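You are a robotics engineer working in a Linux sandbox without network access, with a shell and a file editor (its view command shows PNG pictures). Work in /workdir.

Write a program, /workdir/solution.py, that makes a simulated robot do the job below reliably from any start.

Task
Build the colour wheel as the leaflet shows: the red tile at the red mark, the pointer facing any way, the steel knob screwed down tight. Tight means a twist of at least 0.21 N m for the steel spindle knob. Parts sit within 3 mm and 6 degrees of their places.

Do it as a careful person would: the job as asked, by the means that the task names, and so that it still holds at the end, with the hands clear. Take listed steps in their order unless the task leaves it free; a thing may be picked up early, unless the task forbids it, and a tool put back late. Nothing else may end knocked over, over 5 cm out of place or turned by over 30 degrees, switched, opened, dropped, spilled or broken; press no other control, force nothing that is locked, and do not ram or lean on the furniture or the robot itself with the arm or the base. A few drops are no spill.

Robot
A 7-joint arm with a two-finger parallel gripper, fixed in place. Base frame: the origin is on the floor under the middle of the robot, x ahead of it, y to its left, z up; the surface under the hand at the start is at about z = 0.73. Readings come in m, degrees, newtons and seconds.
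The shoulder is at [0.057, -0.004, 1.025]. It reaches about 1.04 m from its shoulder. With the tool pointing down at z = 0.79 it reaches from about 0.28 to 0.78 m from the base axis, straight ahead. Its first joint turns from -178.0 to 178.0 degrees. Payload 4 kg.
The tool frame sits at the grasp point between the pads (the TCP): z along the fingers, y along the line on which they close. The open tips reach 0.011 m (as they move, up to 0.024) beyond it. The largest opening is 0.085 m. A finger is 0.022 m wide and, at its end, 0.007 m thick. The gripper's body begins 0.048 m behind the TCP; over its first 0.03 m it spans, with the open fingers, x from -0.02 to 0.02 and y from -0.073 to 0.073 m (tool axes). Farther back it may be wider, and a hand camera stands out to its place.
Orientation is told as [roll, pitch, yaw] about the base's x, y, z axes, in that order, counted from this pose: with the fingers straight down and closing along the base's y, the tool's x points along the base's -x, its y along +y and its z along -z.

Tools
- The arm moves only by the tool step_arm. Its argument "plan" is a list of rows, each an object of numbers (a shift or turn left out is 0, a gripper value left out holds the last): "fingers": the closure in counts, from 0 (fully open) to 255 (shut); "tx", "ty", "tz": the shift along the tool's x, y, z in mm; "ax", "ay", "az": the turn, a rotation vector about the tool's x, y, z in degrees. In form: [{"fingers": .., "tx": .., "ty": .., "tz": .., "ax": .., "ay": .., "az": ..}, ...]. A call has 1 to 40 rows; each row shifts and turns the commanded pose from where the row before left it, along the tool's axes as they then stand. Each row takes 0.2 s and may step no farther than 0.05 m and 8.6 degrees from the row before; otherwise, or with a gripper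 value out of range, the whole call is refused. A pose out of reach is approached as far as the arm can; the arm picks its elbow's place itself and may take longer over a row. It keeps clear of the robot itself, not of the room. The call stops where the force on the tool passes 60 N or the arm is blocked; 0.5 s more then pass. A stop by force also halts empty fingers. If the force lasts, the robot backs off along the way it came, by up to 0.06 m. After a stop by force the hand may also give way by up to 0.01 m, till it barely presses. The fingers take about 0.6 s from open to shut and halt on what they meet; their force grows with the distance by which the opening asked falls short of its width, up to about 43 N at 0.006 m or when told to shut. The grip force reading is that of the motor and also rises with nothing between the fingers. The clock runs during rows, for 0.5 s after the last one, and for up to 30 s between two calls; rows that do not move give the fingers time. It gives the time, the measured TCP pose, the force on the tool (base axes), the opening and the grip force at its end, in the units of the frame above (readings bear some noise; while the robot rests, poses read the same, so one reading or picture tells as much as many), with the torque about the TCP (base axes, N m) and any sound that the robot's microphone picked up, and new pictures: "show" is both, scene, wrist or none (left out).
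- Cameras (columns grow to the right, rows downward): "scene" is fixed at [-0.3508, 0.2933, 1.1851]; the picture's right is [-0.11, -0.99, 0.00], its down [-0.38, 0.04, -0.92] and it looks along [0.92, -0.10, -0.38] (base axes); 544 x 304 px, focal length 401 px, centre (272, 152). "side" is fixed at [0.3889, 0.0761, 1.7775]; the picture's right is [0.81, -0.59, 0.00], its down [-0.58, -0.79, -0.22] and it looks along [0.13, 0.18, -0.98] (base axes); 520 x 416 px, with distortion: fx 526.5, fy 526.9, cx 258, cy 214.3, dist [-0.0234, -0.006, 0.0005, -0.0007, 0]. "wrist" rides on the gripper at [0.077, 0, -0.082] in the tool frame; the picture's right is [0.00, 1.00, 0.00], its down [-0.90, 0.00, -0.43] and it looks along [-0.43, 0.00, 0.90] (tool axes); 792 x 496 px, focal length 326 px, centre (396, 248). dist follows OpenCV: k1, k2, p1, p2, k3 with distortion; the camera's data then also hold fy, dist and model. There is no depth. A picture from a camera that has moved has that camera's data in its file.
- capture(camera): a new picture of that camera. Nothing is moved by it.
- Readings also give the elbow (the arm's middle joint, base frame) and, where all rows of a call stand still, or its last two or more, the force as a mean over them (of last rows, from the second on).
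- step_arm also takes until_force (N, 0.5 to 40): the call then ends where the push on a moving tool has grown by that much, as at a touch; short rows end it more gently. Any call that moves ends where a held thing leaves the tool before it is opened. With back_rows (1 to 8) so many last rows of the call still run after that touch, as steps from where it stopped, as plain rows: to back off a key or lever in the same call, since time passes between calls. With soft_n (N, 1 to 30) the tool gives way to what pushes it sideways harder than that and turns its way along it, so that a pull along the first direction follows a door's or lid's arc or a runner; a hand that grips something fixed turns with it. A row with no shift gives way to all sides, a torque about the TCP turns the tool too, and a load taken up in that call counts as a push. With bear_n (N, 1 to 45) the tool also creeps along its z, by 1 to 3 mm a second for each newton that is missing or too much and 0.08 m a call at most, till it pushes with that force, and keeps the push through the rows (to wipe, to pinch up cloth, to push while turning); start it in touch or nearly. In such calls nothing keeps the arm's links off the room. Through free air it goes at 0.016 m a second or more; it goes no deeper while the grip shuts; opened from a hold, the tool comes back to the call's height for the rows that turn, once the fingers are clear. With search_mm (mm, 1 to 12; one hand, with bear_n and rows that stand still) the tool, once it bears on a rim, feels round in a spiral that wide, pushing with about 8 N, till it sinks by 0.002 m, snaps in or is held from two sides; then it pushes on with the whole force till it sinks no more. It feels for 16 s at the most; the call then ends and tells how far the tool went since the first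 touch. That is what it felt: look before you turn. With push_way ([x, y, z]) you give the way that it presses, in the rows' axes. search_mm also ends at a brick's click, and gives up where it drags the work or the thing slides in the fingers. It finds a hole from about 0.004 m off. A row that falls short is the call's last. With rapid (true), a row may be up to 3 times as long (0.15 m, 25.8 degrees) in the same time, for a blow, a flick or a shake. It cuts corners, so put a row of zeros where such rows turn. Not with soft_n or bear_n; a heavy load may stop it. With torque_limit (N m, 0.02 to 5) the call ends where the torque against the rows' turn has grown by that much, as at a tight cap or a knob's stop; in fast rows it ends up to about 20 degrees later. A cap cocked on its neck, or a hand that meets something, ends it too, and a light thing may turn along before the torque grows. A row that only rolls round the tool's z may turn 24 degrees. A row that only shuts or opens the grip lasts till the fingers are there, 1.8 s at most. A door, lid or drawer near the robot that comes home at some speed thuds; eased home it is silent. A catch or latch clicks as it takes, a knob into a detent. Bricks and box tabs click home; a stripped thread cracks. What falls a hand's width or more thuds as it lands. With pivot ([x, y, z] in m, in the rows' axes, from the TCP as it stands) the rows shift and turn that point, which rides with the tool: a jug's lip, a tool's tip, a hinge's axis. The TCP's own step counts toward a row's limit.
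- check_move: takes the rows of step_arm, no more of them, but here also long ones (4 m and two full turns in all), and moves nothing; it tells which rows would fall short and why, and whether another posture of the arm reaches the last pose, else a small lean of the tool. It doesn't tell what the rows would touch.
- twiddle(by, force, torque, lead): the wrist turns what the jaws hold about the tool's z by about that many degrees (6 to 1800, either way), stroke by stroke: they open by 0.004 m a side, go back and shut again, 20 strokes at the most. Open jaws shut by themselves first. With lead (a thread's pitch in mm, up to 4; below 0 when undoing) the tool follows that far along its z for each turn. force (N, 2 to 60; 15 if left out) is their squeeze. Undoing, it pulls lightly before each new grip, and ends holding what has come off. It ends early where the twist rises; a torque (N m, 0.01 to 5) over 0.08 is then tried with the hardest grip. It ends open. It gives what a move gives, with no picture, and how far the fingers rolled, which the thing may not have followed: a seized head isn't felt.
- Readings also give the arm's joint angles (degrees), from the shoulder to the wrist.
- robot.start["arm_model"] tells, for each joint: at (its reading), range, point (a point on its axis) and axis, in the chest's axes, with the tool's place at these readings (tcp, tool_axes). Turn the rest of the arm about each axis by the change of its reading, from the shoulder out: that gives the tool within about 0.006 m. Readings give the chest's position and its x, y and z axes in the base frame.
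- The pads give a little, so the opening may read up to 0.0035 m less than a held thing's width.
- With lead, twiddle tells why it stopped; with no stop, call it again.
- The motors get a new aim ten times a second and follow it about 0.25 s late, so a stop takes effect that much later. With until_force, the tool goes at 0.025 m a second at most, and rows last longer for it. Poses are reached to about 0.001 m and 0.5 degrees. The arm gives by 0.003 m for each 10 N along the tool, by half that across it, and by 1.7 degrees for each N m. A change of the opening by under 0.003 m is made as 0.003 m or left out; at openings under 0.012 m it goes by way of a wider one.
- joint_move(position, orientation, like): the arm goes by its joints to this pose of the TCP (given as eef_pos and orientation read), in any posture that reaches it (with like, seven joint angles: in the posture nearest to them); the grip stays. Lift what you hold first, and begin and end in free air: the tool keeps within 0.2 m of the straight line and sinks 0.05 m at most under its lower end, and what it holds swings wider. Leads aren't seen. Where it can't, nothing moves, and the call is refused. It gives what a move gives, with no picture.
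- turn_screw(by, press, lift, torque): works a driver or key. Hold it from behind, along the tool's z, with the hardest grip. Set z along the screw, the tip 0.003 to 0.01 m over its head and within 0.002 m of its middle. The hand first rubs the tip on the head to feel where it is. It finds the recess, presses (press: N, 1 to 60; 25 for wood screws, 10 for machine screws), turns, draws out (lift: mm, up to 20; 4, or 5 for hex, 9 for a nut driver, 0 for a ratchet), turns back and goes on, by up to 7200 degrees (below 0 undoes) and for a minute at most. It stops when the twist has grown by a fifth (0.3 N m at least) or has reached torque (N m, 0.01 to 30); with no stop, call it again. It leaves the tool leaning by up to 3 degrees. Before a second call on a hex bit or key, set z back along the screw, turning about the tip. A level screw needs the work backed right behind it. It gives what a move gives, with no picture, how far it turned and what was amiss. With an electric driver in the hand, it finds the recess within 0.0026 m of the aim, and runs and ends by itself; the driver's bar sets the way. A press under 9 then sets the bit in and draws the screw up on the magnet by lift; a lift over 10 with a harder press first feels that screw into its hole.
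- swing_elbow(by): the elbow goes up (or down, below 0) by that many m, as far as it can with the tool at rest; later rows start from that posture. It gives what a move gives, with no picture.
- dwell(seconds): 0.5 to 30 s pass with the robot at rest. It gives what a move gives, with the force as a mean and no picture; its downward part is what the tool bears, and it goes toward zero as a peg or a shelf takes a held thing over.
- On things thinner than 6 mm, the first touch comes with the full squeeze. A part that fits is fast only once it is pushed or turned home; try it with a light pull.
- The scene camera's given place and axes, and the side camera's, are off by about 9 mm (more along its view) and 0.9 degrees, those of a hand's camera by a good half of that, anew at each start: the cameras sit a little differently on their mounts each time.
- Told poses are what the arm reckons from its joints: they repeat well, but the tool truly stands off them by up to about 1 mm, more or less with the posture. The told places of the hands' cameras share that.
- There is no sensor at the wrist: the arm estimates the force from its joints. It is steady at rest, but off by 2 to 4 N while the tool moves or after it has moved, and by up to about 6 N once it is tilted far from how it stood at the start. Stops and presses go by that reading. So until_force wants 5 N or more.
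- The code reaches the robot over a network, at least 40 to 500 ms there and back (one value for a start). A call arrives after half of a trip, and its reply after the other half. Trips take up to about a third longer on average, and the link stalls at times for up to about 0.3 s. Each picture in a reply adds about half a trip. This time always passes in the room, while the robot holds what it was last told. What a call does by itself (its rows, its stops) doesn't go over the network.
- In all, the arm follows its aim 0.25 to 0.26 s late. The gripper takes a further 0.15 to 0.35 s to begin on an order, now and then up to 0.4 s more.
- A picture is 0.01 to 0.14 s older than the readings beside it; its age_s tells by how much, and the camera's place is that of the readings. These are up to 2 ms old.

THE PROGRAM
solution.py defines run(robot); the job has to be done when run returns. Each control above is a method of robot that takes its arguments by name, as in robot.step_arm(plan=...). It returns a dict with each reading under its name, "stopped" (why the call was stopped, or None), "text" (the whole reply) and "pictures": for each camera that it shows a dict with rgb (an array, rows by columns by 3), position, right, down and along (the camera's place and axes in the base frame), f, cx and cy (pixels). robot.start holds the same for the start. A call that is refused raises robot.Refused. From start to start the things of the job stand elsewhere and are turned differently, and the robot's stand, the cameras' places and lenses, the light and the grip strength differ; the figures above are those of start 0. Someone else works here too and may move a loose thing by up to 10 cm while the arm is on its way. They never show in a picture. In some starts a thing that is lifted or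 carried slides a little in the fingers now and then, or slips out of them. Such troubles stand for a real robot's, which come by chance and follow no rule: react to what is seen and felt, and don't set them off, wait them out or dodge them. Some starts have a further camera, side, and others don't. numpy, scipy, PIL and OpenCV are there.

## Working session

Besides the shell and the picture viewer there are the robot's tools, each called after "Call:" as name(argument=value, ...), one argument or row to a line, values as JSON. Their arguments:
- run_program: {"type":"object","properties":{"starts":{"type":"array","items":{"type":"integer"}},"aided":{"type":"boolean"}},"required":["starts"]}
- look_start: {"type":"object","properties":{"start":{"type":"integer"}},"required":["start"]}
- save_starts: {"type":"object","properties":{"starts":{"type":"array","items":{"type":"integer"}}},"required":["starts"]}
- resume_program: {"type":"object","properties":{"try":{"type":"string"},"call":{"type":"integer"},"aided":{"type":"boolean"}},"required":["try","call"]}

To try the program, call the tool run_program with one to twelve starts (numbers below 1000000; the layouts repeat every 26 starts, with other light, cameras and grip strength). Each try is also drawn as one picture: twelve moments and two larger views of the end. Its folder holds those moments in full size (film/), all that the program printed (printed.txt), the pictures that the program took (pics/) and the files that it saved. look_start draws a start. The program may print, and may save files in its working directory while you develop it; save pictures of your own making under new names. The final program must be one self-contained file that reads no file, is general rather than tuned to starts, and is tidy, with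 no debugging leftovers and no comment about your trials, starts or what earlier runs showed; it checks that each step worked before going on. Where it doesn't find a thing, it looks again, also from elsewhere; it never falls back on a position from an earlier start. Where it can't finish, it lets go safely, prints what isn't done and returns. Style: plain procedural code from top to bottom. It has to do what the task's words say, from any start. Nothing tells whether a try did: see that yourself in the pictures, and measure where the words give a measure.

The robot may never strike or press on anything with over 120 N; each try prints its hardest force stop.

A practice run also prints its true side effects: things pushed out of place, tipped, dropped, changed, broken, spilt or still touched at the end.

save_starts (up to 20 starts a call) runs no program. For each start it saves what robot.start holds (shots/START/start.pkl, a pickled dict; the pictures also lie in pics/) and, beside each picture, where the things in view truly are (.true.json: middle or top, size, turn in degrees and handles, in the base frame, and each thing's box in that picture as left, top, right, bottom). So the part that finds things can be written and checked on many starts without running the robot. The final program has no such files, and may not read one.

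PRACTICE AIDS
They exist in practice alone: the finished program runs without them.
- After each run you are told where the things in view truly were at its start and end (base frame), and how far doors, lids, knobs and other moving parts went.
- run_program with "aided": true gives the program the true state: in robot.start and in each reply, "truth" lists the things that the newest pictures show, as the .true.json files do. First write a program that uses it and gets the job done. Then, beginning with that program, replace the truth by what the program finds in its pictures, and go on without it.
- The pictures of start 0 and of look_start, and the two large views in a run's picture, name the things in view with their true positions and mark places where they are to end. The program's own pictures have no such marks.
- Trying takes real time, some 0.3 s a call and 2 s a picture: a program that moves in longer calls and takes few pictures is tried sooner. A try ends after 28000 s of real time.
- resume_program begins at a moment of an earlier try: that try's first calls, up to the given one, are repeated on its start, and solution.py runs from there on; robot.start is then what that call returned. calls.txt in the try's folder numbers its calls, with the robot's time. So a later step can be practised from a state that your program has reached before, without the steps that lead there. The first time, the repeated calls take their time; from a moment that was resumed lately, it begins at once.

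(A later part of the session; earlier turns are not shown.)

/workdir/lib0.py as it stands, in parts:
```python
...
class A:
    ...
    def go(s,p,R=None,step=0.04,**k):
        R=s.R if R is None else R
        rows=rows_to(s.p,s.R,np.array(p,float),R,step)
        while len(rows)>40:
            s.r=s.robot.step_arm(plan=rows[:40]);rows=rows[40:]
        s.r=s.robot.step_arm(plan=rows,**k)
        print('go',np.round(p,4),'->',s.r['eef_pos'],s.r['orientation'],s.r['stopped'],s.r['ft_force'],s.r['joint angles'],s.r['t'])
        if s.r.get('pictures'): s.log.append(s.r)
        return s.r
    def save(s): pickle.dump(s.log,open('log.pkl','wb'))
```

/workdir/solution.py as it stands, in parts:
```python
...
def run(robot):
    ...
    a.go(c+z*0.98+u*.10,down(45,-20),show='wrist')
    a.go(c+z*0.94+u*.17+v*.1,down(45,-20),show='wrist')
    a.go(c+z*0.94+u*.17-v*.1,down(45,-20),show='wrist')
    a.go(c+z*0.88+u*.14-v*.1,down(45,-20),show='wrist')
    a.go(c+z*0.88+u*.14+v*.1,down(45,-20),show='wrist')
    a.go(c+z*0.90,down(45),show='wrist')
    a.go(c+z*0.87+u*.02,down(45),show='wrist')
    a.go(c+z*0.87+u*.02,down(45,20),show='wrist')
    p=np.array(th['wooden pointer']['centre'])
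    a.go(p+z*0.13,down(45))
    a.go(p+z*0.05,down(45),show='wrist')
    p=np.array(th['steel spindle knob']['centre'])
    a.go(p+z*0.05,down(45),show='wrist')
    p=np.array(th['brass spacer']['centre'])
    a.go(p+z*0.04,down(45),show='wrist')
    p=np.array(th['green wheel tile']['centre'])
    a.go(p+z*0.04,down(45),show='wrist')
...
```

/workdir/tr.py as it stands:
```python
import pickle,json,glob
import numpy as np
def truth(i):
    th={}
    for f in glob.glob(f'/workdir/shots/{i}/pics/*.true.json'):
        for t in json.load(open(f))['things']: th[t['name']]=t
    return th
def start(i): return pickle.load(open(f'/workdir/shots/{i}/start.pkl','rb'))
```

View /workdir/v/a.png

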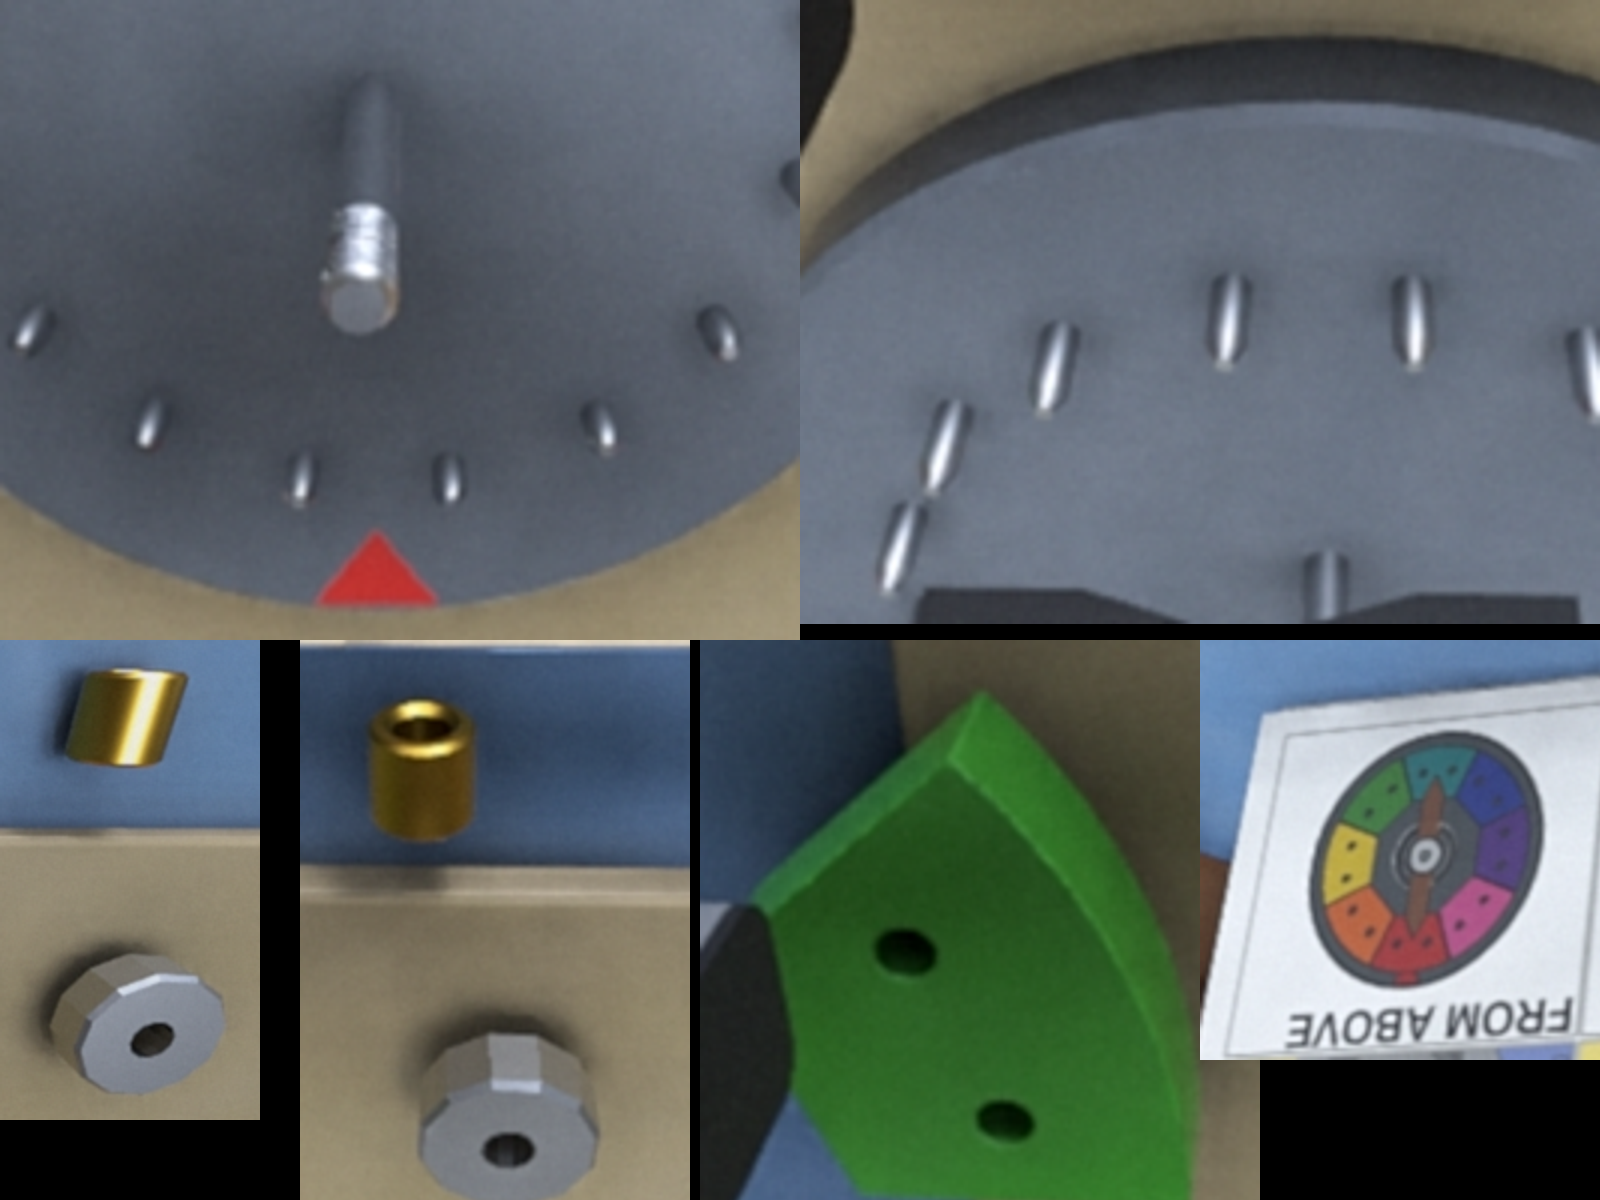

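```bash
cd /workdir; python3 - <<'E'
from tr import *
import cv2
for i in range(26):
    s=start(i);th=truth(i)
    sh=np.array([0.06,0])
    o=[]
    for n,t in th.items():
        if 'board' in n or 'shirt' in n: continue
        d=np.array(t['centre'][:2])-sh; r=np.linalg.norm(d); az=np.degrees(np.arctan2(d[1],d[0]))
        if r>0.715: o.append((n.split()[0],round(float(r),3),int((t['yaw']+90-az+90)%180-90) if 'tile' in n else None,t['tilt']))
    p=th['wooden pointer']['centre']
    b=np.array(p[:2])+0.158*np.array([.7071,.7071])
    print(i,'base',np.round(np.linalg.norm(b-sh),3),o)
# leaflet crops
from PIL import Image
M=Image.new('RGB',(1600,1260))
def proj(p,X):
    d=X-p['position'];z=d@p['along']
    return np.stack([p['cx']+p['f']*(d@p['right'])/z,p['cy']+p['f']*(d@p['down'])/z],-1)
for i in range(26):
    s=start(i);th=truth(i);p=s['pictures']['side']
    b=np.array(th['wooden pointer']['centre'][:2])+0.158*np.array([.7071,.7071])
    u=np.array([.7071,.7071]);v=np.array([.7071,-.7071])
    gu,gv=np.meshgrid(np.linspace(.5,-.25,210),np.linspace(-.45,.5,320),indexing='ij')
    X=np.dstack([b+gu[...,None]*u+gv[...,None]*v,np.full(gu.shape,.745)])
    m=proj(p,X).astype(np.float32)
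    im=cv2.remap(p['rgb'],m[...,0],m[...,1],cv2.INTER_AREA)
    cv2.putText(im,str(i),(3,15),0,.5,(255,0,255))
    M.paste(Image.fromarray(im),((i%5)*320,(i//5)*210))
M.save('v/a.png')
E
```

```text
0 base 0.574 [('teal', 0.739, -61, 0)]
1 base 0.588 [('orange', 0.722, -64, 0), ('teal', 0.766, -58, 0)]
2 base 0.574 [('teal', 0.739, 72, 0)]
3 base 0.574 [('teal', 0.739, -61, 0), ('brass', 0.797, None, 0)]
4 base 0.653 [('red', 0.718, 11, 0), ('orange', 0.768, 76, 0), ('teal', 0.892, 88, 0), ('purple', 0.753, -46, 0)]
5 base 0.515 []
6 base 0.526 [('brass', 0.764, None, 0)]
7 base 0.509 []
8 base 0.574 [('orange', 0.73, 51, 0), ('teal', 0.809, 82, 13)]
9 base 0.588 [('teal', 0.802, -84, 0), ('brass', 0.764, None, 0)]
10 base 0.623 [('teal', 0.843, 59, 0), ('purple', 0.728, 23, 11), ('brass', 0.809, None, 0)]
11 base 0.559 [('teal', 0.753, -73, 19)]
12 base 0.664 [('orange', 0.773, -74, 0), ('teal', 0.788, 45, 0), ('pink', 0.736, 81, 0), ('brass', 0.863, None, 0)]
13 base 0.515 []
14 base 0.607 [('orange', 0.747, -39, 0), ('teal', 0.861, 25, 0), ('purple', 0.723, 55, 0)]
15 base 0.574 [('orange', 0.73, -26, 0), ('teal', 0.813, -21, 13)]
16 base 0.607 [('orange', 0.747, -60, 0), ('teal', 0.867, 52, 0), ('grey', 0.736, None, 0)]
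17 base 0.608 [('teal', 0.792, 72, 0)]
18 base 0.541 [('teal', 0.726, -56, 0)]
19 base 0.671 [('orange', 0.829, -58, 0), ('teal', 0.859, 51, 0), ('purple', 0.735, -54, 0), ('pink', 0.75, 70, 0), ('grey', 0.722, None, 0)]
20 base 0.564 [('teal', 0.746, 68, 0)]
21 base 0.574 [('orange', 0.747, -84, 0), ('teal', 0.777, -52, 0)]
22 base 0.608 [('orange', 0.757, 31, 0), ('teal', 0.738, -70, 0), ('white', 0.773, None, 37)]
23 base 0.574 [('teal', 0.772, 69, 14), ('brass', 0.812, None, 90)]
24 base 0.635 [('orange', 0.766, -66, 0), ('teal', 0.873, 1, 0), ('purple', 0.752, 27, 0)]
25 base 0.564 [('grey', 0.782, None, 20)]
```

View /workdir/v/a.png

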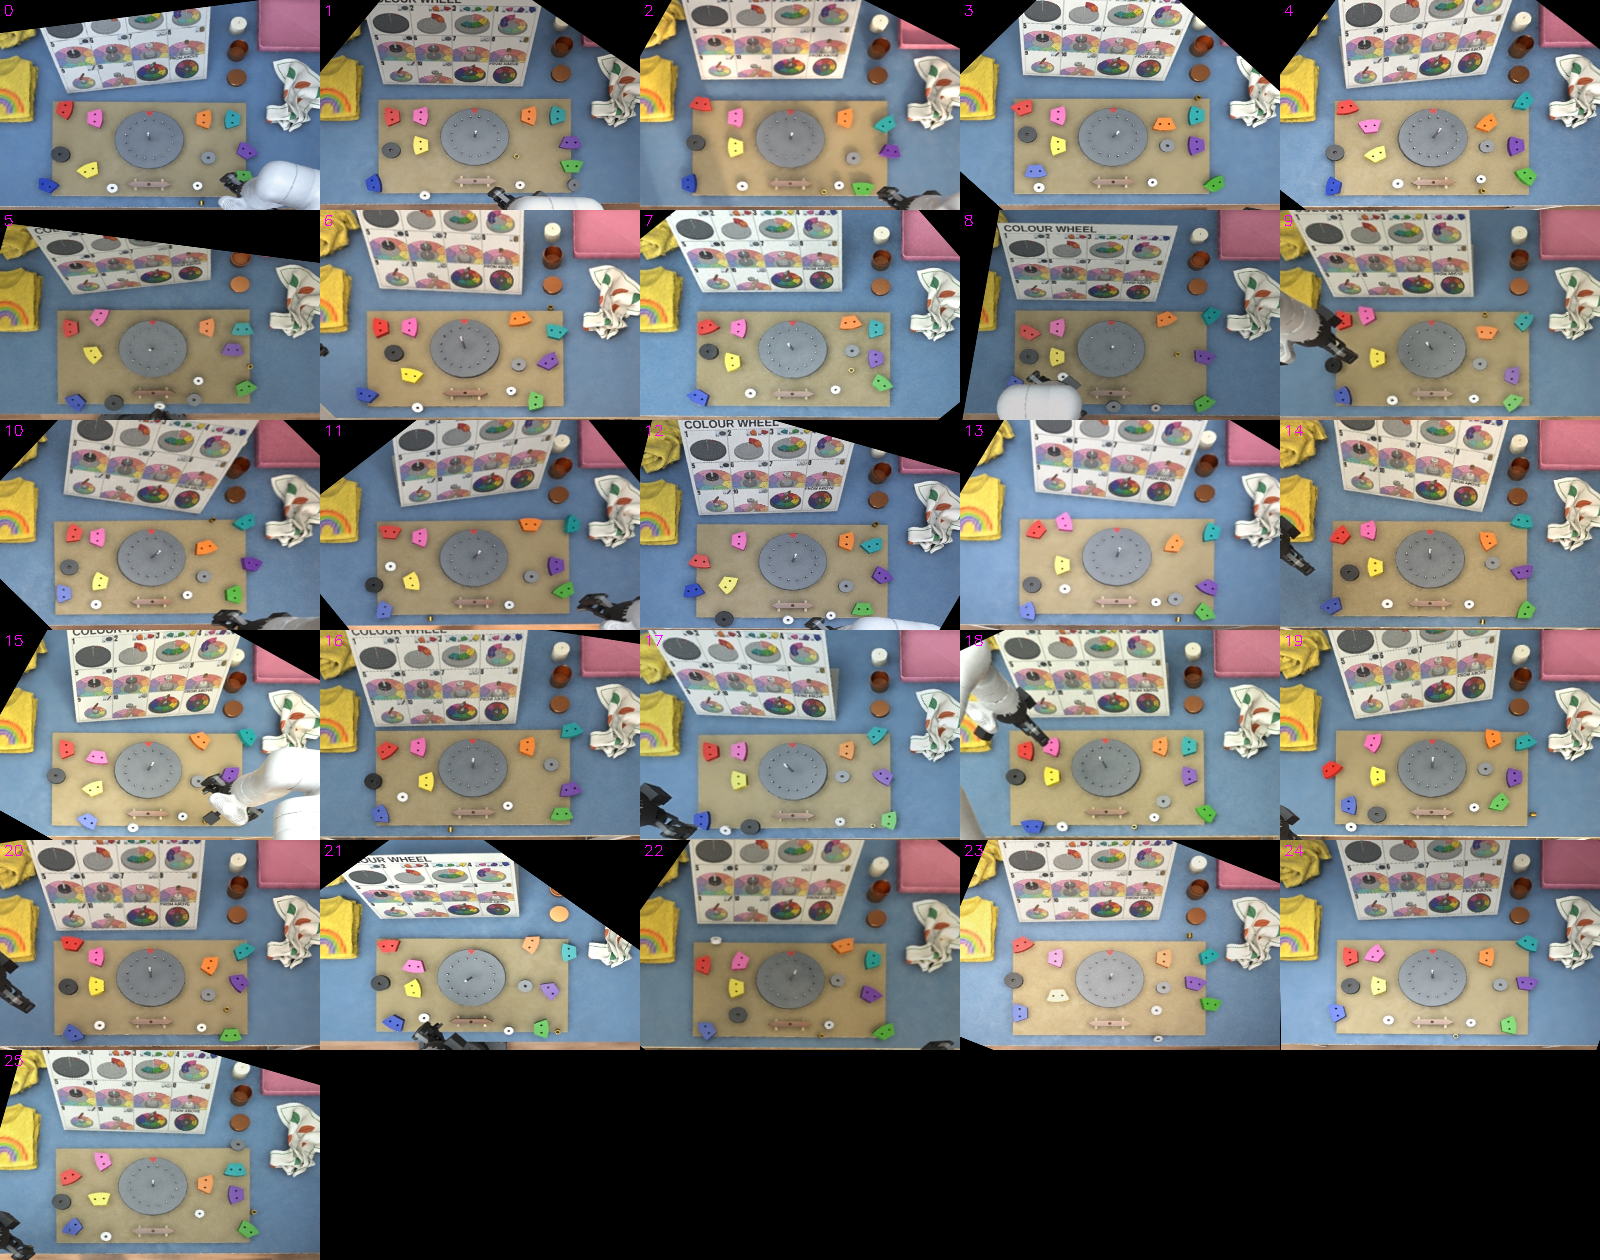

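```bash
cd /workdir; cat > kin.py <<'E'
import numpy as np, pickle
from scipy.spatial.transform import Rotation
UP=np.array([0,0,1.])
DOWN=np.diag([-1.,1,-1])
def turn(axis,deg):
    return Rotation.from_rotvec(np.radians(deg)*np.asarray(axis,float)).as_matrix()
def frame(R=np.eye(3),p=(0,0,0)):
    T=np.eye(4);T[:3,:3]=R;T[:3,3]=p;return T
def inv(T): return frame(T[:3,:3].T,-T[:3,:3].T@T[:3,3])
def about(p,axis,deg):
    R=turn(axis,deg);return frame(R,p-R@p)
def tool_of(r): return frame(Rotation.from_euler('xyz',r['orientation'],degrees=True).as_matrix()@DOWN,r['eef_pos'])
def arm_of(s):
    m=s['arm_model'];c=np.array(s['chest position'])
    A=np.array(m['tool_axes']).T
    return dict(at=np.array(m['at']),range=np.array(m['range']),point=np.array(m['point'])+c,axis=np.array(m['axis'])/np.linalg.norm(m['axis'],axis=1)[:,None],tool=frame(Rotation.from_matrix(A).as_matrix(),np.array(m['tcp'])+c))
def forward(arm,q):
    T=np.eye(4);P=[];A=[]
    for p,a,d in zip(arm['point'],arm['axis'],q-arm['at']):
        P.append(T[:3,:3]@p+T[:3,3]);A.append(T[:3,:3]@a)
        T=T@about(p,a,d)
    return T@arm['tool'],np.array(P),np.array(A)
def wrist_dist(arm,T):
    w=(T@inv(arm['tool'])@np.r_[arm['point'][5],1])[:3]
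    return np.linalg.norm(w-np.r_[arm['point'][0][:2],arm['point'][1][2]]),w
def posture(arm,T):
    d,w=wrist_dist(arm,T)
    if d>0.728: return None
    az=np.degrees(np.arctan2(w[1],w[0]-arm['point'][0][0]))
    q=np.array([az,50,0,60,0,70,0.])
    F=forward(arm,q)[0]
    best=min(np.arange(-180,180,30),key=lambda a:np.linalg.norm(F[:3,:3]@turn(UP,-a)-T[:3,:3]))
    q[6]=best
    free=[0,1,3,4,5,6]
    for i in range(40):
        F,P,A=forward(arm,q)
        e=np.r_[T[:3,3]-F[:3,3],Rotation.from_matrix(T[:3,:3]@F[:3,:3].T).as_rotvec()*.3]
        if np.linalg.norm(e)<3e-4: break
        J=np.c_[np.cross(A,F[:3,3]-P),A*.3].T[:,free]
        s=np.degrees(J.T@np.linalg.solve(J@J.T+1e-5*np.eye(6),e))
        q[free]+=s*min(1,20/np.abs(s).max())
    else: return None
    q=(q+180)%360-180
    if (q<arm['range'][:,0]+3).any() or (q>arm['range'][:,1]-3).any(): return None
    return q
def rows_to(A,B,step=0.04,astep=8):
    rv=Rotation.from_matrix(A[:3,:3].T@B[:3,:3]).as_rotvec(degrees=True);d=B[:3,3]-A[:3,3]
    n=int(max(1,np.ceil(np.linalg.norm(d)/step),np.ceil(np.linalg.norm(rv)/astep)))
    rows=[];R=A[:3,:3]
    for i in range(n):
        rows.append(dict(zip(('tx','ty','tz','ax','ay','az'),map(float,np.r_[R.T@d*1000/n,rv/n]))))
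        R=R@turn(rv,1/n)
    return rows
def euler_of(T): return [float(a) for a in Rotation.from_matrix(T[:3,:3]@DOWN).as_euler('xyz',degrees=True)]
def view_pose(arm,target,yaw,dist,pitch=0,roll=0):
    R=turn(UP,yaw)@turn([0,1,0],pitch)@turn([1,0,0],roll)@DOWN
    at=np.array([.077,0,-.082])+dist*np.array([-.29,0,.957])
    T=frame(R,target-R@at)
    out=np.r_[target[:2]-arm['point'][0][:2],0];ax=np.cross(out/np.linalg.norm(out),UP)
    for lean in range(0,50,4):
        L=about(target,ax,lean)@T
        q=posture(arm,L)
        if q is not None and q[3]>22: return L,q
    return None,None
E
cat kin.py > solution.py; cat >> solution.py <<'E'
def run(robot):
    arm=arm_of(robot.start);log=[]
    def jm(T,q,tag):
        r=robot.joint_move(position=[float(x) for x in T[:3,3]],orientation=euler_of(T),like=[float(x) for x in q])
        p=robot.capture(camera='wrist')
        if not log: print(r['text'],'\n--\n',p['text'],p.keys())
        e=inv(T)@tool_of(r)
        print(tag,r['t'],np.round(q),np.round(np.array(r['joint angles'])-q),np.round(e[:3,3]*1000,1),np.round(Rotation.from_matrix(e[:3,:3]).as_rotvec(degrees=True),1),r['stopped'],r['ft_force'])
        log.append(dict(tag=tag,r=r,p=p));return p
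    T=frame(turn(UP,30)@turn([0,1,0],10)@DOWN,[.42,.22,1.1]);p=jm(T,posture(arm,T),'find')
    th={t['name']:t for t in robot.start['truth']+p.get('truth',[])}
    c=np.array(th['wooden pointer']['centre'])+np.array([.1118,.1118,0])
    az=np.degrees(np.arctan2(c[1],c[0]-.06))
    def look(t,yaw,d,tag,pitch=0,roll=0):
        T,q=view_pose(arm,np.array(t),yaw,d,pitch,roll)
        if T is None: print('no view',tag);return
        jm(T,q,tag)
    v=np.array([.7071,-.7071,0]);u=np.array([.7071,.7071,0])
    look(c-.2*v-.03*u,45,.36,'survey');look(c+.2*v-.03*u,45,.36,'survey')
    for y,pi in ((0,0),(-90,0),(-180,0),(-270,0),(-180,25),(0,-20)): look(c,az+y,.29,'calib',pi)
    for n,t in th.items():
        if 'board' in n or 'base' in n or 'shirt' in n: continue
        p=np.array(t['centre']);a=np.degrees(np.arctan2(p[1],p[0]-.06))
        odd=t['tilt']>0 or np.hypot(p[0]-.06,p[1])>.8
        if odd or 'brass' in n or 'steel' in n or np.random.RandomState(int(p[0]*1000)).rand()<.15:
            look(p,a,.25,n);look(p,a-90,.21,n)
    pickle.dump(log,open('log.pkl','wb'))
E
python3 - <<'E'
from kin import *; from tr import *; import time
s=start(0);arm=arm_of(s)
print(forward(arm,np.array([9.5, 50.1, -65.9, 49.6, 45.4, 100.3, 170.6]))[0].round(3))
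t=time.time()
for d in (.3,.5,.7,.72,.725):
  for y in (0,-90,-180,-270): print(d,y,np.round(x) if (x:=posture(arm,frame(turn(UP,y)@DOWN,[.06+d,0,.78]))) is not None else None)
print(time.time()-t)
E
```

```text
[[-7.07e-01 -7.08e-01 -0.00e+00  5.52e-01]
 [-7.08e-01  7.07e-01 -2.00e-03  2.97e-01]
 [ 1.00e-03 -1.00e-03 -1.00e+00  1.05e+00]
 [ 0.00e+00  0.00e+00  0.00e+00  1.00e+00]]
0.3 0 None
0.3 -90 [ -0.  30.   0. 133.  -0.  17.  90.]
0.3 -180 [ -0.  30.   0. 133.  -0.  17.   0.]
0.3 -270 [ -0.  30.   0. 133.  -0.  17. -90.]
0.5 0 None
0.5 -90 [-0. 44.  0. 95. -0. 41. 90.]
0.5 -180 [-0. 44.  0. 95. -0. 41.  0.]
0.5 -270 [ -0.  44.   0.  95.  -0.  41. -90.]
0.7 0 None
0.7 -90 [-0. 70.  0. 34. -0. 76. 90.]
0.7 -180 [-0. 70.  0. 34. -0. 76.  0.]
0.7 -270 [ -0.  70.   0.  34.  -0.  76. -90.]
0.72 0 None
0.72 -90 [-0. 76.  0. 21. -0. 83. 90.]
0.72 -180 [-0. 76.  0. 21. -0. 83.  0.]
0.72 -270 [ -0.  76.   0.  21.  -0.  83. -90.]
0.725 0 None
0.725 -90 [-0. 78.  0. 16. -0. 86. 90.]
0.725 -180 [-0. 78.  0. 16. -0. 86.  0.]
0.725 -270 None
0.021503686904907227
```

```bash
cd /workdir; python3 - <<'E'
s=open('solution.py').read()
s=s.replace("T=frame(turn(UP,30)@turn([0,1,0],10)@DOWN,[.42,.22,1.1])","T=frame(turn(UP,15)@turn([0,1,0],10)@DOWN,[.42,.22,1.1])")
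s=s.replace("look(c-.2*v-.03*u,45,.36,'survey');look(c+.2*v-.03*u,45,.36,'survey')","look(c-.2*v-.03*u,az-10,.36,'survey');look(c+.2*v-.03*u,az-45,.36,'survey')")
s=s.replace("((0,0),(-90,0),(-180,0),(-270,0),(-180,25),(0,-20))","((-20,0),(-20,-20),(-110,0),(-200,0),(-200,25),(-290,0))")
s=s.replace("look(p,a,.25,n);look(p,a-90,.21,n)","look(p,a-20,.25,n);look(p,a-110,.21,n)")
open('solution.py','w').write(s)
E
```

```text
(no output)
```

Call:
run_program(
  starts=[23],
  aided=true,
)

```text
start 23: the program ran to its end; ended at 114 s after 38 calls; force stops 0; side effects: none; picture: runs/004_start23/film.png
truly, at the start (base frame, m): red wheel tile middle [0.454, 0.569, 0.747], turned 164.0 degrees; orange wheel tile middle [0.718, 0.237, 0.747], turned -138.0 degrees; yellow wheel tile middle [0.401, 0.363, 0.747], turned 138.0 degrees; green wheel tile middle [0.701, 0.022, 0.745], turned -53.0 degrees; teal wheel tile middle [0.817, 0.149, 0.747], turned 171.0 degrees; blue wheel tile middle [0.278, 0.399, 0.747], turned 46.0 degrees; purple wheel tile middle [0.719, 0.108, 0.747], turned -63.0 degrees; pink wheel tile middle [0.491, 0.463, 0.747], turned -138.0 degrees; black tone disc middle [0.346, 0.495, 0.745], turned -18.0 degrees; grey tone disc middle [0.643, 0.163, 0.745], turned -45.0 degrees; white tone disc middle [0.571, 0.12, 0.745], turned 21.0 degrees; brass spacer middle [0.835, 0.241, 0.738], turned 137.0 degrees; wooden pointer middle [0.44, 0.185, 0.75], turned -45.0 degrees; steel spindle knob middle [0.507, 0.047, 0.742], turned -79.0 degrees
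truly, at the end (base frame, m): red wheel tile middle [0.454, 0.569, 0.747], turned 164.0 degrees; orange wheel tile middle [0.718, 0.237, 0.747], turned -138.0 degrees; yellow wheel tile middle [0.401, 0.363, 0.747], turned 138.0 degrees; green wheel tile middle [0.701, 0.022, 0.745], turned -53.0 degrees; teal wheel tile middle [0.817, 0.149, 0.747], turned 171.0 degrees; blue wheel tile middle [0.278, 0.399, 0.747], turned 46.0 degrees; purple wheel tile middle [0.719, 0.108, 0.747], turned -63.0 degrees; pink wheel tile middle [0.491, 0.463, 0.747], turned -138.0 degrees; black tone disc middle [0.346, 0.495, 0.745], turned -18.0 degrees; grey tone disc middle [0.643, 0.163, 0.745], turned -45.0 degrees; white tone disc middle [0.571, 0.12, 0.745], turned 21.0 degrees; brass spacer middle [0.835, 0.241, 0.738], turned 137.0 degrees; wooden pointer middle [0.44, 0.185, 0.75], turned -45.0 degrees; steel spindle knob middle [0.507, 0.047, 0.742], turned -79.0 degrees; colour wheel board middle [0.53, 0.276, 0.738], turned -45.0 degrees; colour wheel base middle [0.551, 0.297, 0.786], turned -45.0 degrees
 0.6, 0.6]
survey 18.6 [ 53.  29.   0.  75.  -0.  77. 148.] [-2.  0. -4.  0.  2. -0. -1.] [ 0.3 -0.   0.1] [-0.1 -0.   0. ] None [0.5, -0.9, 1.0]
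survey 21.8 [ 13.  43.   0.  49.  -0.  88. 153.] [-1. -0. -2.  0.  1. -0. -1.] [-0.1 -0.2  0.2] [-0.  -0.2 -0.1] None [-0.4, 0.3, 0.4]
calib 24.7 [ 31.  40.   0.  68.  -0.  73. 160.] [-0.  0. -1. -0.  1.  0. -0.] [-0.7 -0.7 -0.3] [0.2 0.1 0.2] None [0.6, 0.2, -0.6]
calib 27.9 [ 40.  23.   0. 105.  16.  36. 140.] [-2. -0. -2. -0.  1.  0. -1.] [ 0.2 -0.8 -0.3] [-0.  -0.  -0.1] None [0.6, -0.2, 0.3]
calib 32.7 [32. 41.  0. 66. -0. 74. 69.] [ 0.  0.  0. -0. -0.  0. -0.] [-0.   0.3  0.4] [ 0.  -0.2  0.1] None [0.0, -0.4, 0.7]
calib 38.5 [ 31.  41.   0.  64.  -0.  74. -20.] [-0. -0.  0. -0. -0.  0.  0.] [ 0.6  0.7 -0.4] [0.2 0.  0.1] None [0.3, -0.9, 0.3]
calib 42.0 [ 42.  21.   0. 110.  26.  29. -51.] [ 1. -0.  1. -0. -0. -0.  0.] [0.1 0.4 0. ] [-0.   0.   0.1] None [-0.4, -0.4, 0.4]
calib 47.1 [  30.   40.    0.   67.   -0.   73. -109.] [ 1.  0.  2.  0. -1.  0.  1.] [ 0.3 -0.1  0.2] [-0.1 -0.2 -0.1] None [-0.1, 0.0, 1.1]
orange wheel tile 61.8 [ 20.  58.   0.  38.  -0.  80. 160.] [-1.  0. -2. -0.  2.  0. -1.] [ 0.1 -0.5  0.2] [-0.   0.1 -0. ] None [-0.1, 0.7, 0.7]
orange wheel tile 67.6 [18. 65.  0. 30. -0. 85. 71.] [ 0.  0.  1. -0. -1.  0.  0.] [-0.2 -0.1  0.4] [ 0.1 -0.  -0.2] None [-0.6, -0.2, -0.5]
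green wheel tile 73.3 [  2.  53.   0.  48.  -0.  78. 160.] [-1. -0. -3.  0.  2. -0. -1.] [ 0.3 -0.1 -0.6] [-0.  -0.1 -0.1] None [0.9, 0.2, 1.1]
green wheel tile 79.2 [ 0. 54.  0. 55. -0. 71. 71.] [ 0.  0.  1. -1. -1.  1.  0.] [ 0.   0.3 -0.3] [ 0.2 -0.  -0. ] None [-0.4, 0.2, 0.3]
teal wheel tile 84.9 [ 11.  60.   0.  35.  -0.  73. 160.] [-1.  0. -2. -0.  2.  0. -1.] [-0.1  0.1 -0.6] [-0.2  0.1  0. ] None [-0.8, -0.7, 1.1]
teal wheel tile 90.7 [10. 69.  0. 23. -0. 81. 71.] [ 0. -0.  3.  0. -2.  0.  1.] [ 0.1 -0.3 -0.1] [-0.1 -0.1 -0.1] None [0.3, -0.4, 1.6]
brass spacer 96.5 [ 17.  63.   0.  33.  -0.  69. 160.] [-1.  0. -3. -0.  3. -0. -1.] [-0.  -0.6  0.2] [ 0.1 -0.1  0.1] None [0.4, 0.2, 0.7]
brass spacer 102.3 [16. 64.  0. 36. -0. 63. 71.] [ 0.  0.  1. -0. -0.  0.  0.] [-0.3 -0.6 -0.2] [ 0.1 -0.1  0.1] None [0.7, -1.6, 1.1]
steel spindle knob 108.0 [  6.  28.   0.  98.  -0.  54. 160.] [-2.  0. -3. -0.  2. -0. -2.] [ 0.2 -0.3 -0.2] [-0.1 -0.1 -0.2] None [0.2, 0.6, -0.7]
steel spindle knob 113.7 [  4.  31.   0. 103.  -0.  47.  72.] [ 2. -0.  2.  0. -1.  0.  1.] [ 0.7 -0.4 -0. ] [-0.1 -0.2  0.1] None [-0.6, -0.1, 0.3]
```

```bash
cd /workdir; cat runs/*start23/printed.txt | head -40
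```

```text
t: 16.2
eef_pos: [0.4205, 0.2197, 1.1]
orientation: [-0.2, 9.9, 14.8]
ft_force: [0.2, 0.6, 0.6]
wrist_torque: [-0.11, 0.09, 0.04]
width: 0.0852
finger_force: 0.0
joint angles: [28.3, 22.3, -2.0, 69.4, -1.6, 97.9, 164.6]
elbow: [0.2031, 0.071, 1.4138]
chest position: [0.0001, -0.0002, 1.0249]
chest axes: [[1.0, 0.0, 0.0], [0.0, 1.0, 0.0], [0.0, 0.0, 1.0]] 
--
 taken dict_keys(['stopped', 'text', 'taken', 'truth', 'pictures'])
find 16.2 [ 29.  22.   0.  70.  -3.  98. 165.] [-1.  0. -2. -0.  1. -0. -1.] [-0.4 -0.4 -0.1] [ 0.2 -0.1  0.2] None [0.2, 0.6, 0.6]
survey 18.6 [ 53.  29.   0.  75.  -0.  77. 148.] [-2.  0. -4.  0.  2. -0. -1.] [ 0.3 -0.   0.1] [-0.1 -0.   0. ] None [0.5, -0.9, 1.0]
survey 21.8 [ 13.  43.   0.  49.  -0.  88. 153.] [-1. -0. -2.  0.  1. -0. -1.] [-0.1 -0.2  0.2] [-0.  -0.2 -0.1] None [-0.4, 0.3, 0.4]
calib 24.7 [ 31.  40.   0.  68.  -0.  73. 160.] [-0.  0. -1. -0.  1.  0. -0.] [-0.7 -0.7 -0.3] [0.2 0.1 0.2] None [0.6, 0.2, -0.6]
calib 27.9 [ 40.  23.   0. 105.  16.  36. 140.] [-2. -0. -2. -0.  1.  0. -1.] [ 0.2 -0.8 -0.3] [-0.  -0.  -0.1] None [0.6, -0.2, 0.3]
calib 32.7 [32. 41.  0. 66. -0. 74. 69.] [ 0.  0.  0. -0. -0.  0. -0.] [-0.   0.3  0.4] [ 0.  -0.2  0.1] None [0.0, -0.4, 0.7]
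calib 38.5 [ 31.  41.   0.  64.  -0.  74. -20.] [-0. -0.  0. -0. -0.  0.  0.] [ 0.6  0.7 -0.4] [0.2 0.  0.1] None [0.3, -0.9, 0.3]
calib 42.0 [ 42.  21.   0. 110.  26.  29. -51.] [ 1. -0.  1. -0. -0. -0.  0.] [0.1 0.4 0. ] [-0.   0.   0.1] None [-0.4, -0.4, 0.4]
calib 47.1 [  30.   40.    0.   67.   -0.   73. -109.] [ 1.  0.  2.  0. -1.  0.  1.] [ 0.3 -0.1  0.2] [-0.1 -0.2 -0.1] None [-0.1, 0.0, 1.1]
orange wheel tile 61.8 [ 20.  58.   0.  38.  -0.  80. 160.] [-1.  0. -2. -0.  2.  0. -1.] [ 0.1 -0.5  0.2] [-0.   0.1 -0. ] None [-0.1, 0.7, 0.7]
orange wheel tile 67.6 [18. 65.  0. 30. -0. 85. 71.] [ 0.  0.  1. -0. -1.  0.  0.] [-0.2 -0.1  0.4] [ 0.1 -0.  -0.2] None [-0.6, -0.2, -0.5]
green wheel tile 73.3 [  2.  53.   0.  48.  -0.  78. 160.] [-1. -0. -3.  0.  2. -0. -1.] [ 0.3 -0.1 -0.6] [-0.  -0.1 -0.1] None [0.9, 0.2, 1.1]
green wheel tile 79.2 [ 0. 54.  0. 55. -0. 71. 71.] [ 0.  0.  1. -1. -1.  1.  0.] [ 0.   0.3 -0.3] [ 0.2 -0.  -0. ] None [-0.4, 0.2, 0.3]
teal wheel tile 84.9 [ 11.  60.   0.  35.  -0.  73. 160.] [-1.  0. -2. -0.  2.  0. -1.] [-0.1  0.1 -0.6] [-0.2  0.1  0. ] None [-0.8, -0.7, 1.1]
teal wheel tile 90.7 [10. 69.  0. 23. -0. 81. 71.] [ 0. -0.  3.  0. -2.  0.  1.] [ 0.1 -0.3 -0.1] [-0.1 -0.1 -0.1] None [0.3, -0.4, 1.6]
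brass spacer 96.5 [ 17.  63.   0.  33.  -0.  69. 160.] [-1.  0. -3. -0.  3. -0. -1.] [-0.  -0.6  0.2] [ 0.1 -0.1  0.1] None [0.4, 0.2, 0.7]
brass spacer 102.3 [16. 64.  0. 36. -0. 63. 71.] [ 0.  0.  1. -0. -0.  0.  0.] [-0.3 -0.6 -0.2] [ 0.1 -0.1  0.1] None [0.7, -1.6, 1.1]
steel spindle knob 108.0 [  6.  28.   0.  98.  -0.  54. 160.] [-2.  0. -3. -0.  2. -0. -2.] [ 0.2 -0.3 -0.2] [-0.1 -0.1 -0.2] None [0.2, 0.6, -0.7]
steel spindle knob 113.7 [  4.  31.   0. 103.  -0.  47.  72.] [ 2. -0.  2.  0. -1.  0.  1.] [ 0.7 -0.4 -0. ] [-0.1 -0.2  0.1] None [-0.6, -0.1, 0.3]
```

```bash
cd /workdir; python3 - <<'E'
s=open('solution.py').read()
s=s.replace("        if not log: print(r['text'],'\\n--\\n',p['text'],p.keys())\n","")
s=s.replace("        print(tag,r['t']","        if 0: print(tag,r['t']")
open('solution.py','w').write(s)
E
```

```text
(no output)
```

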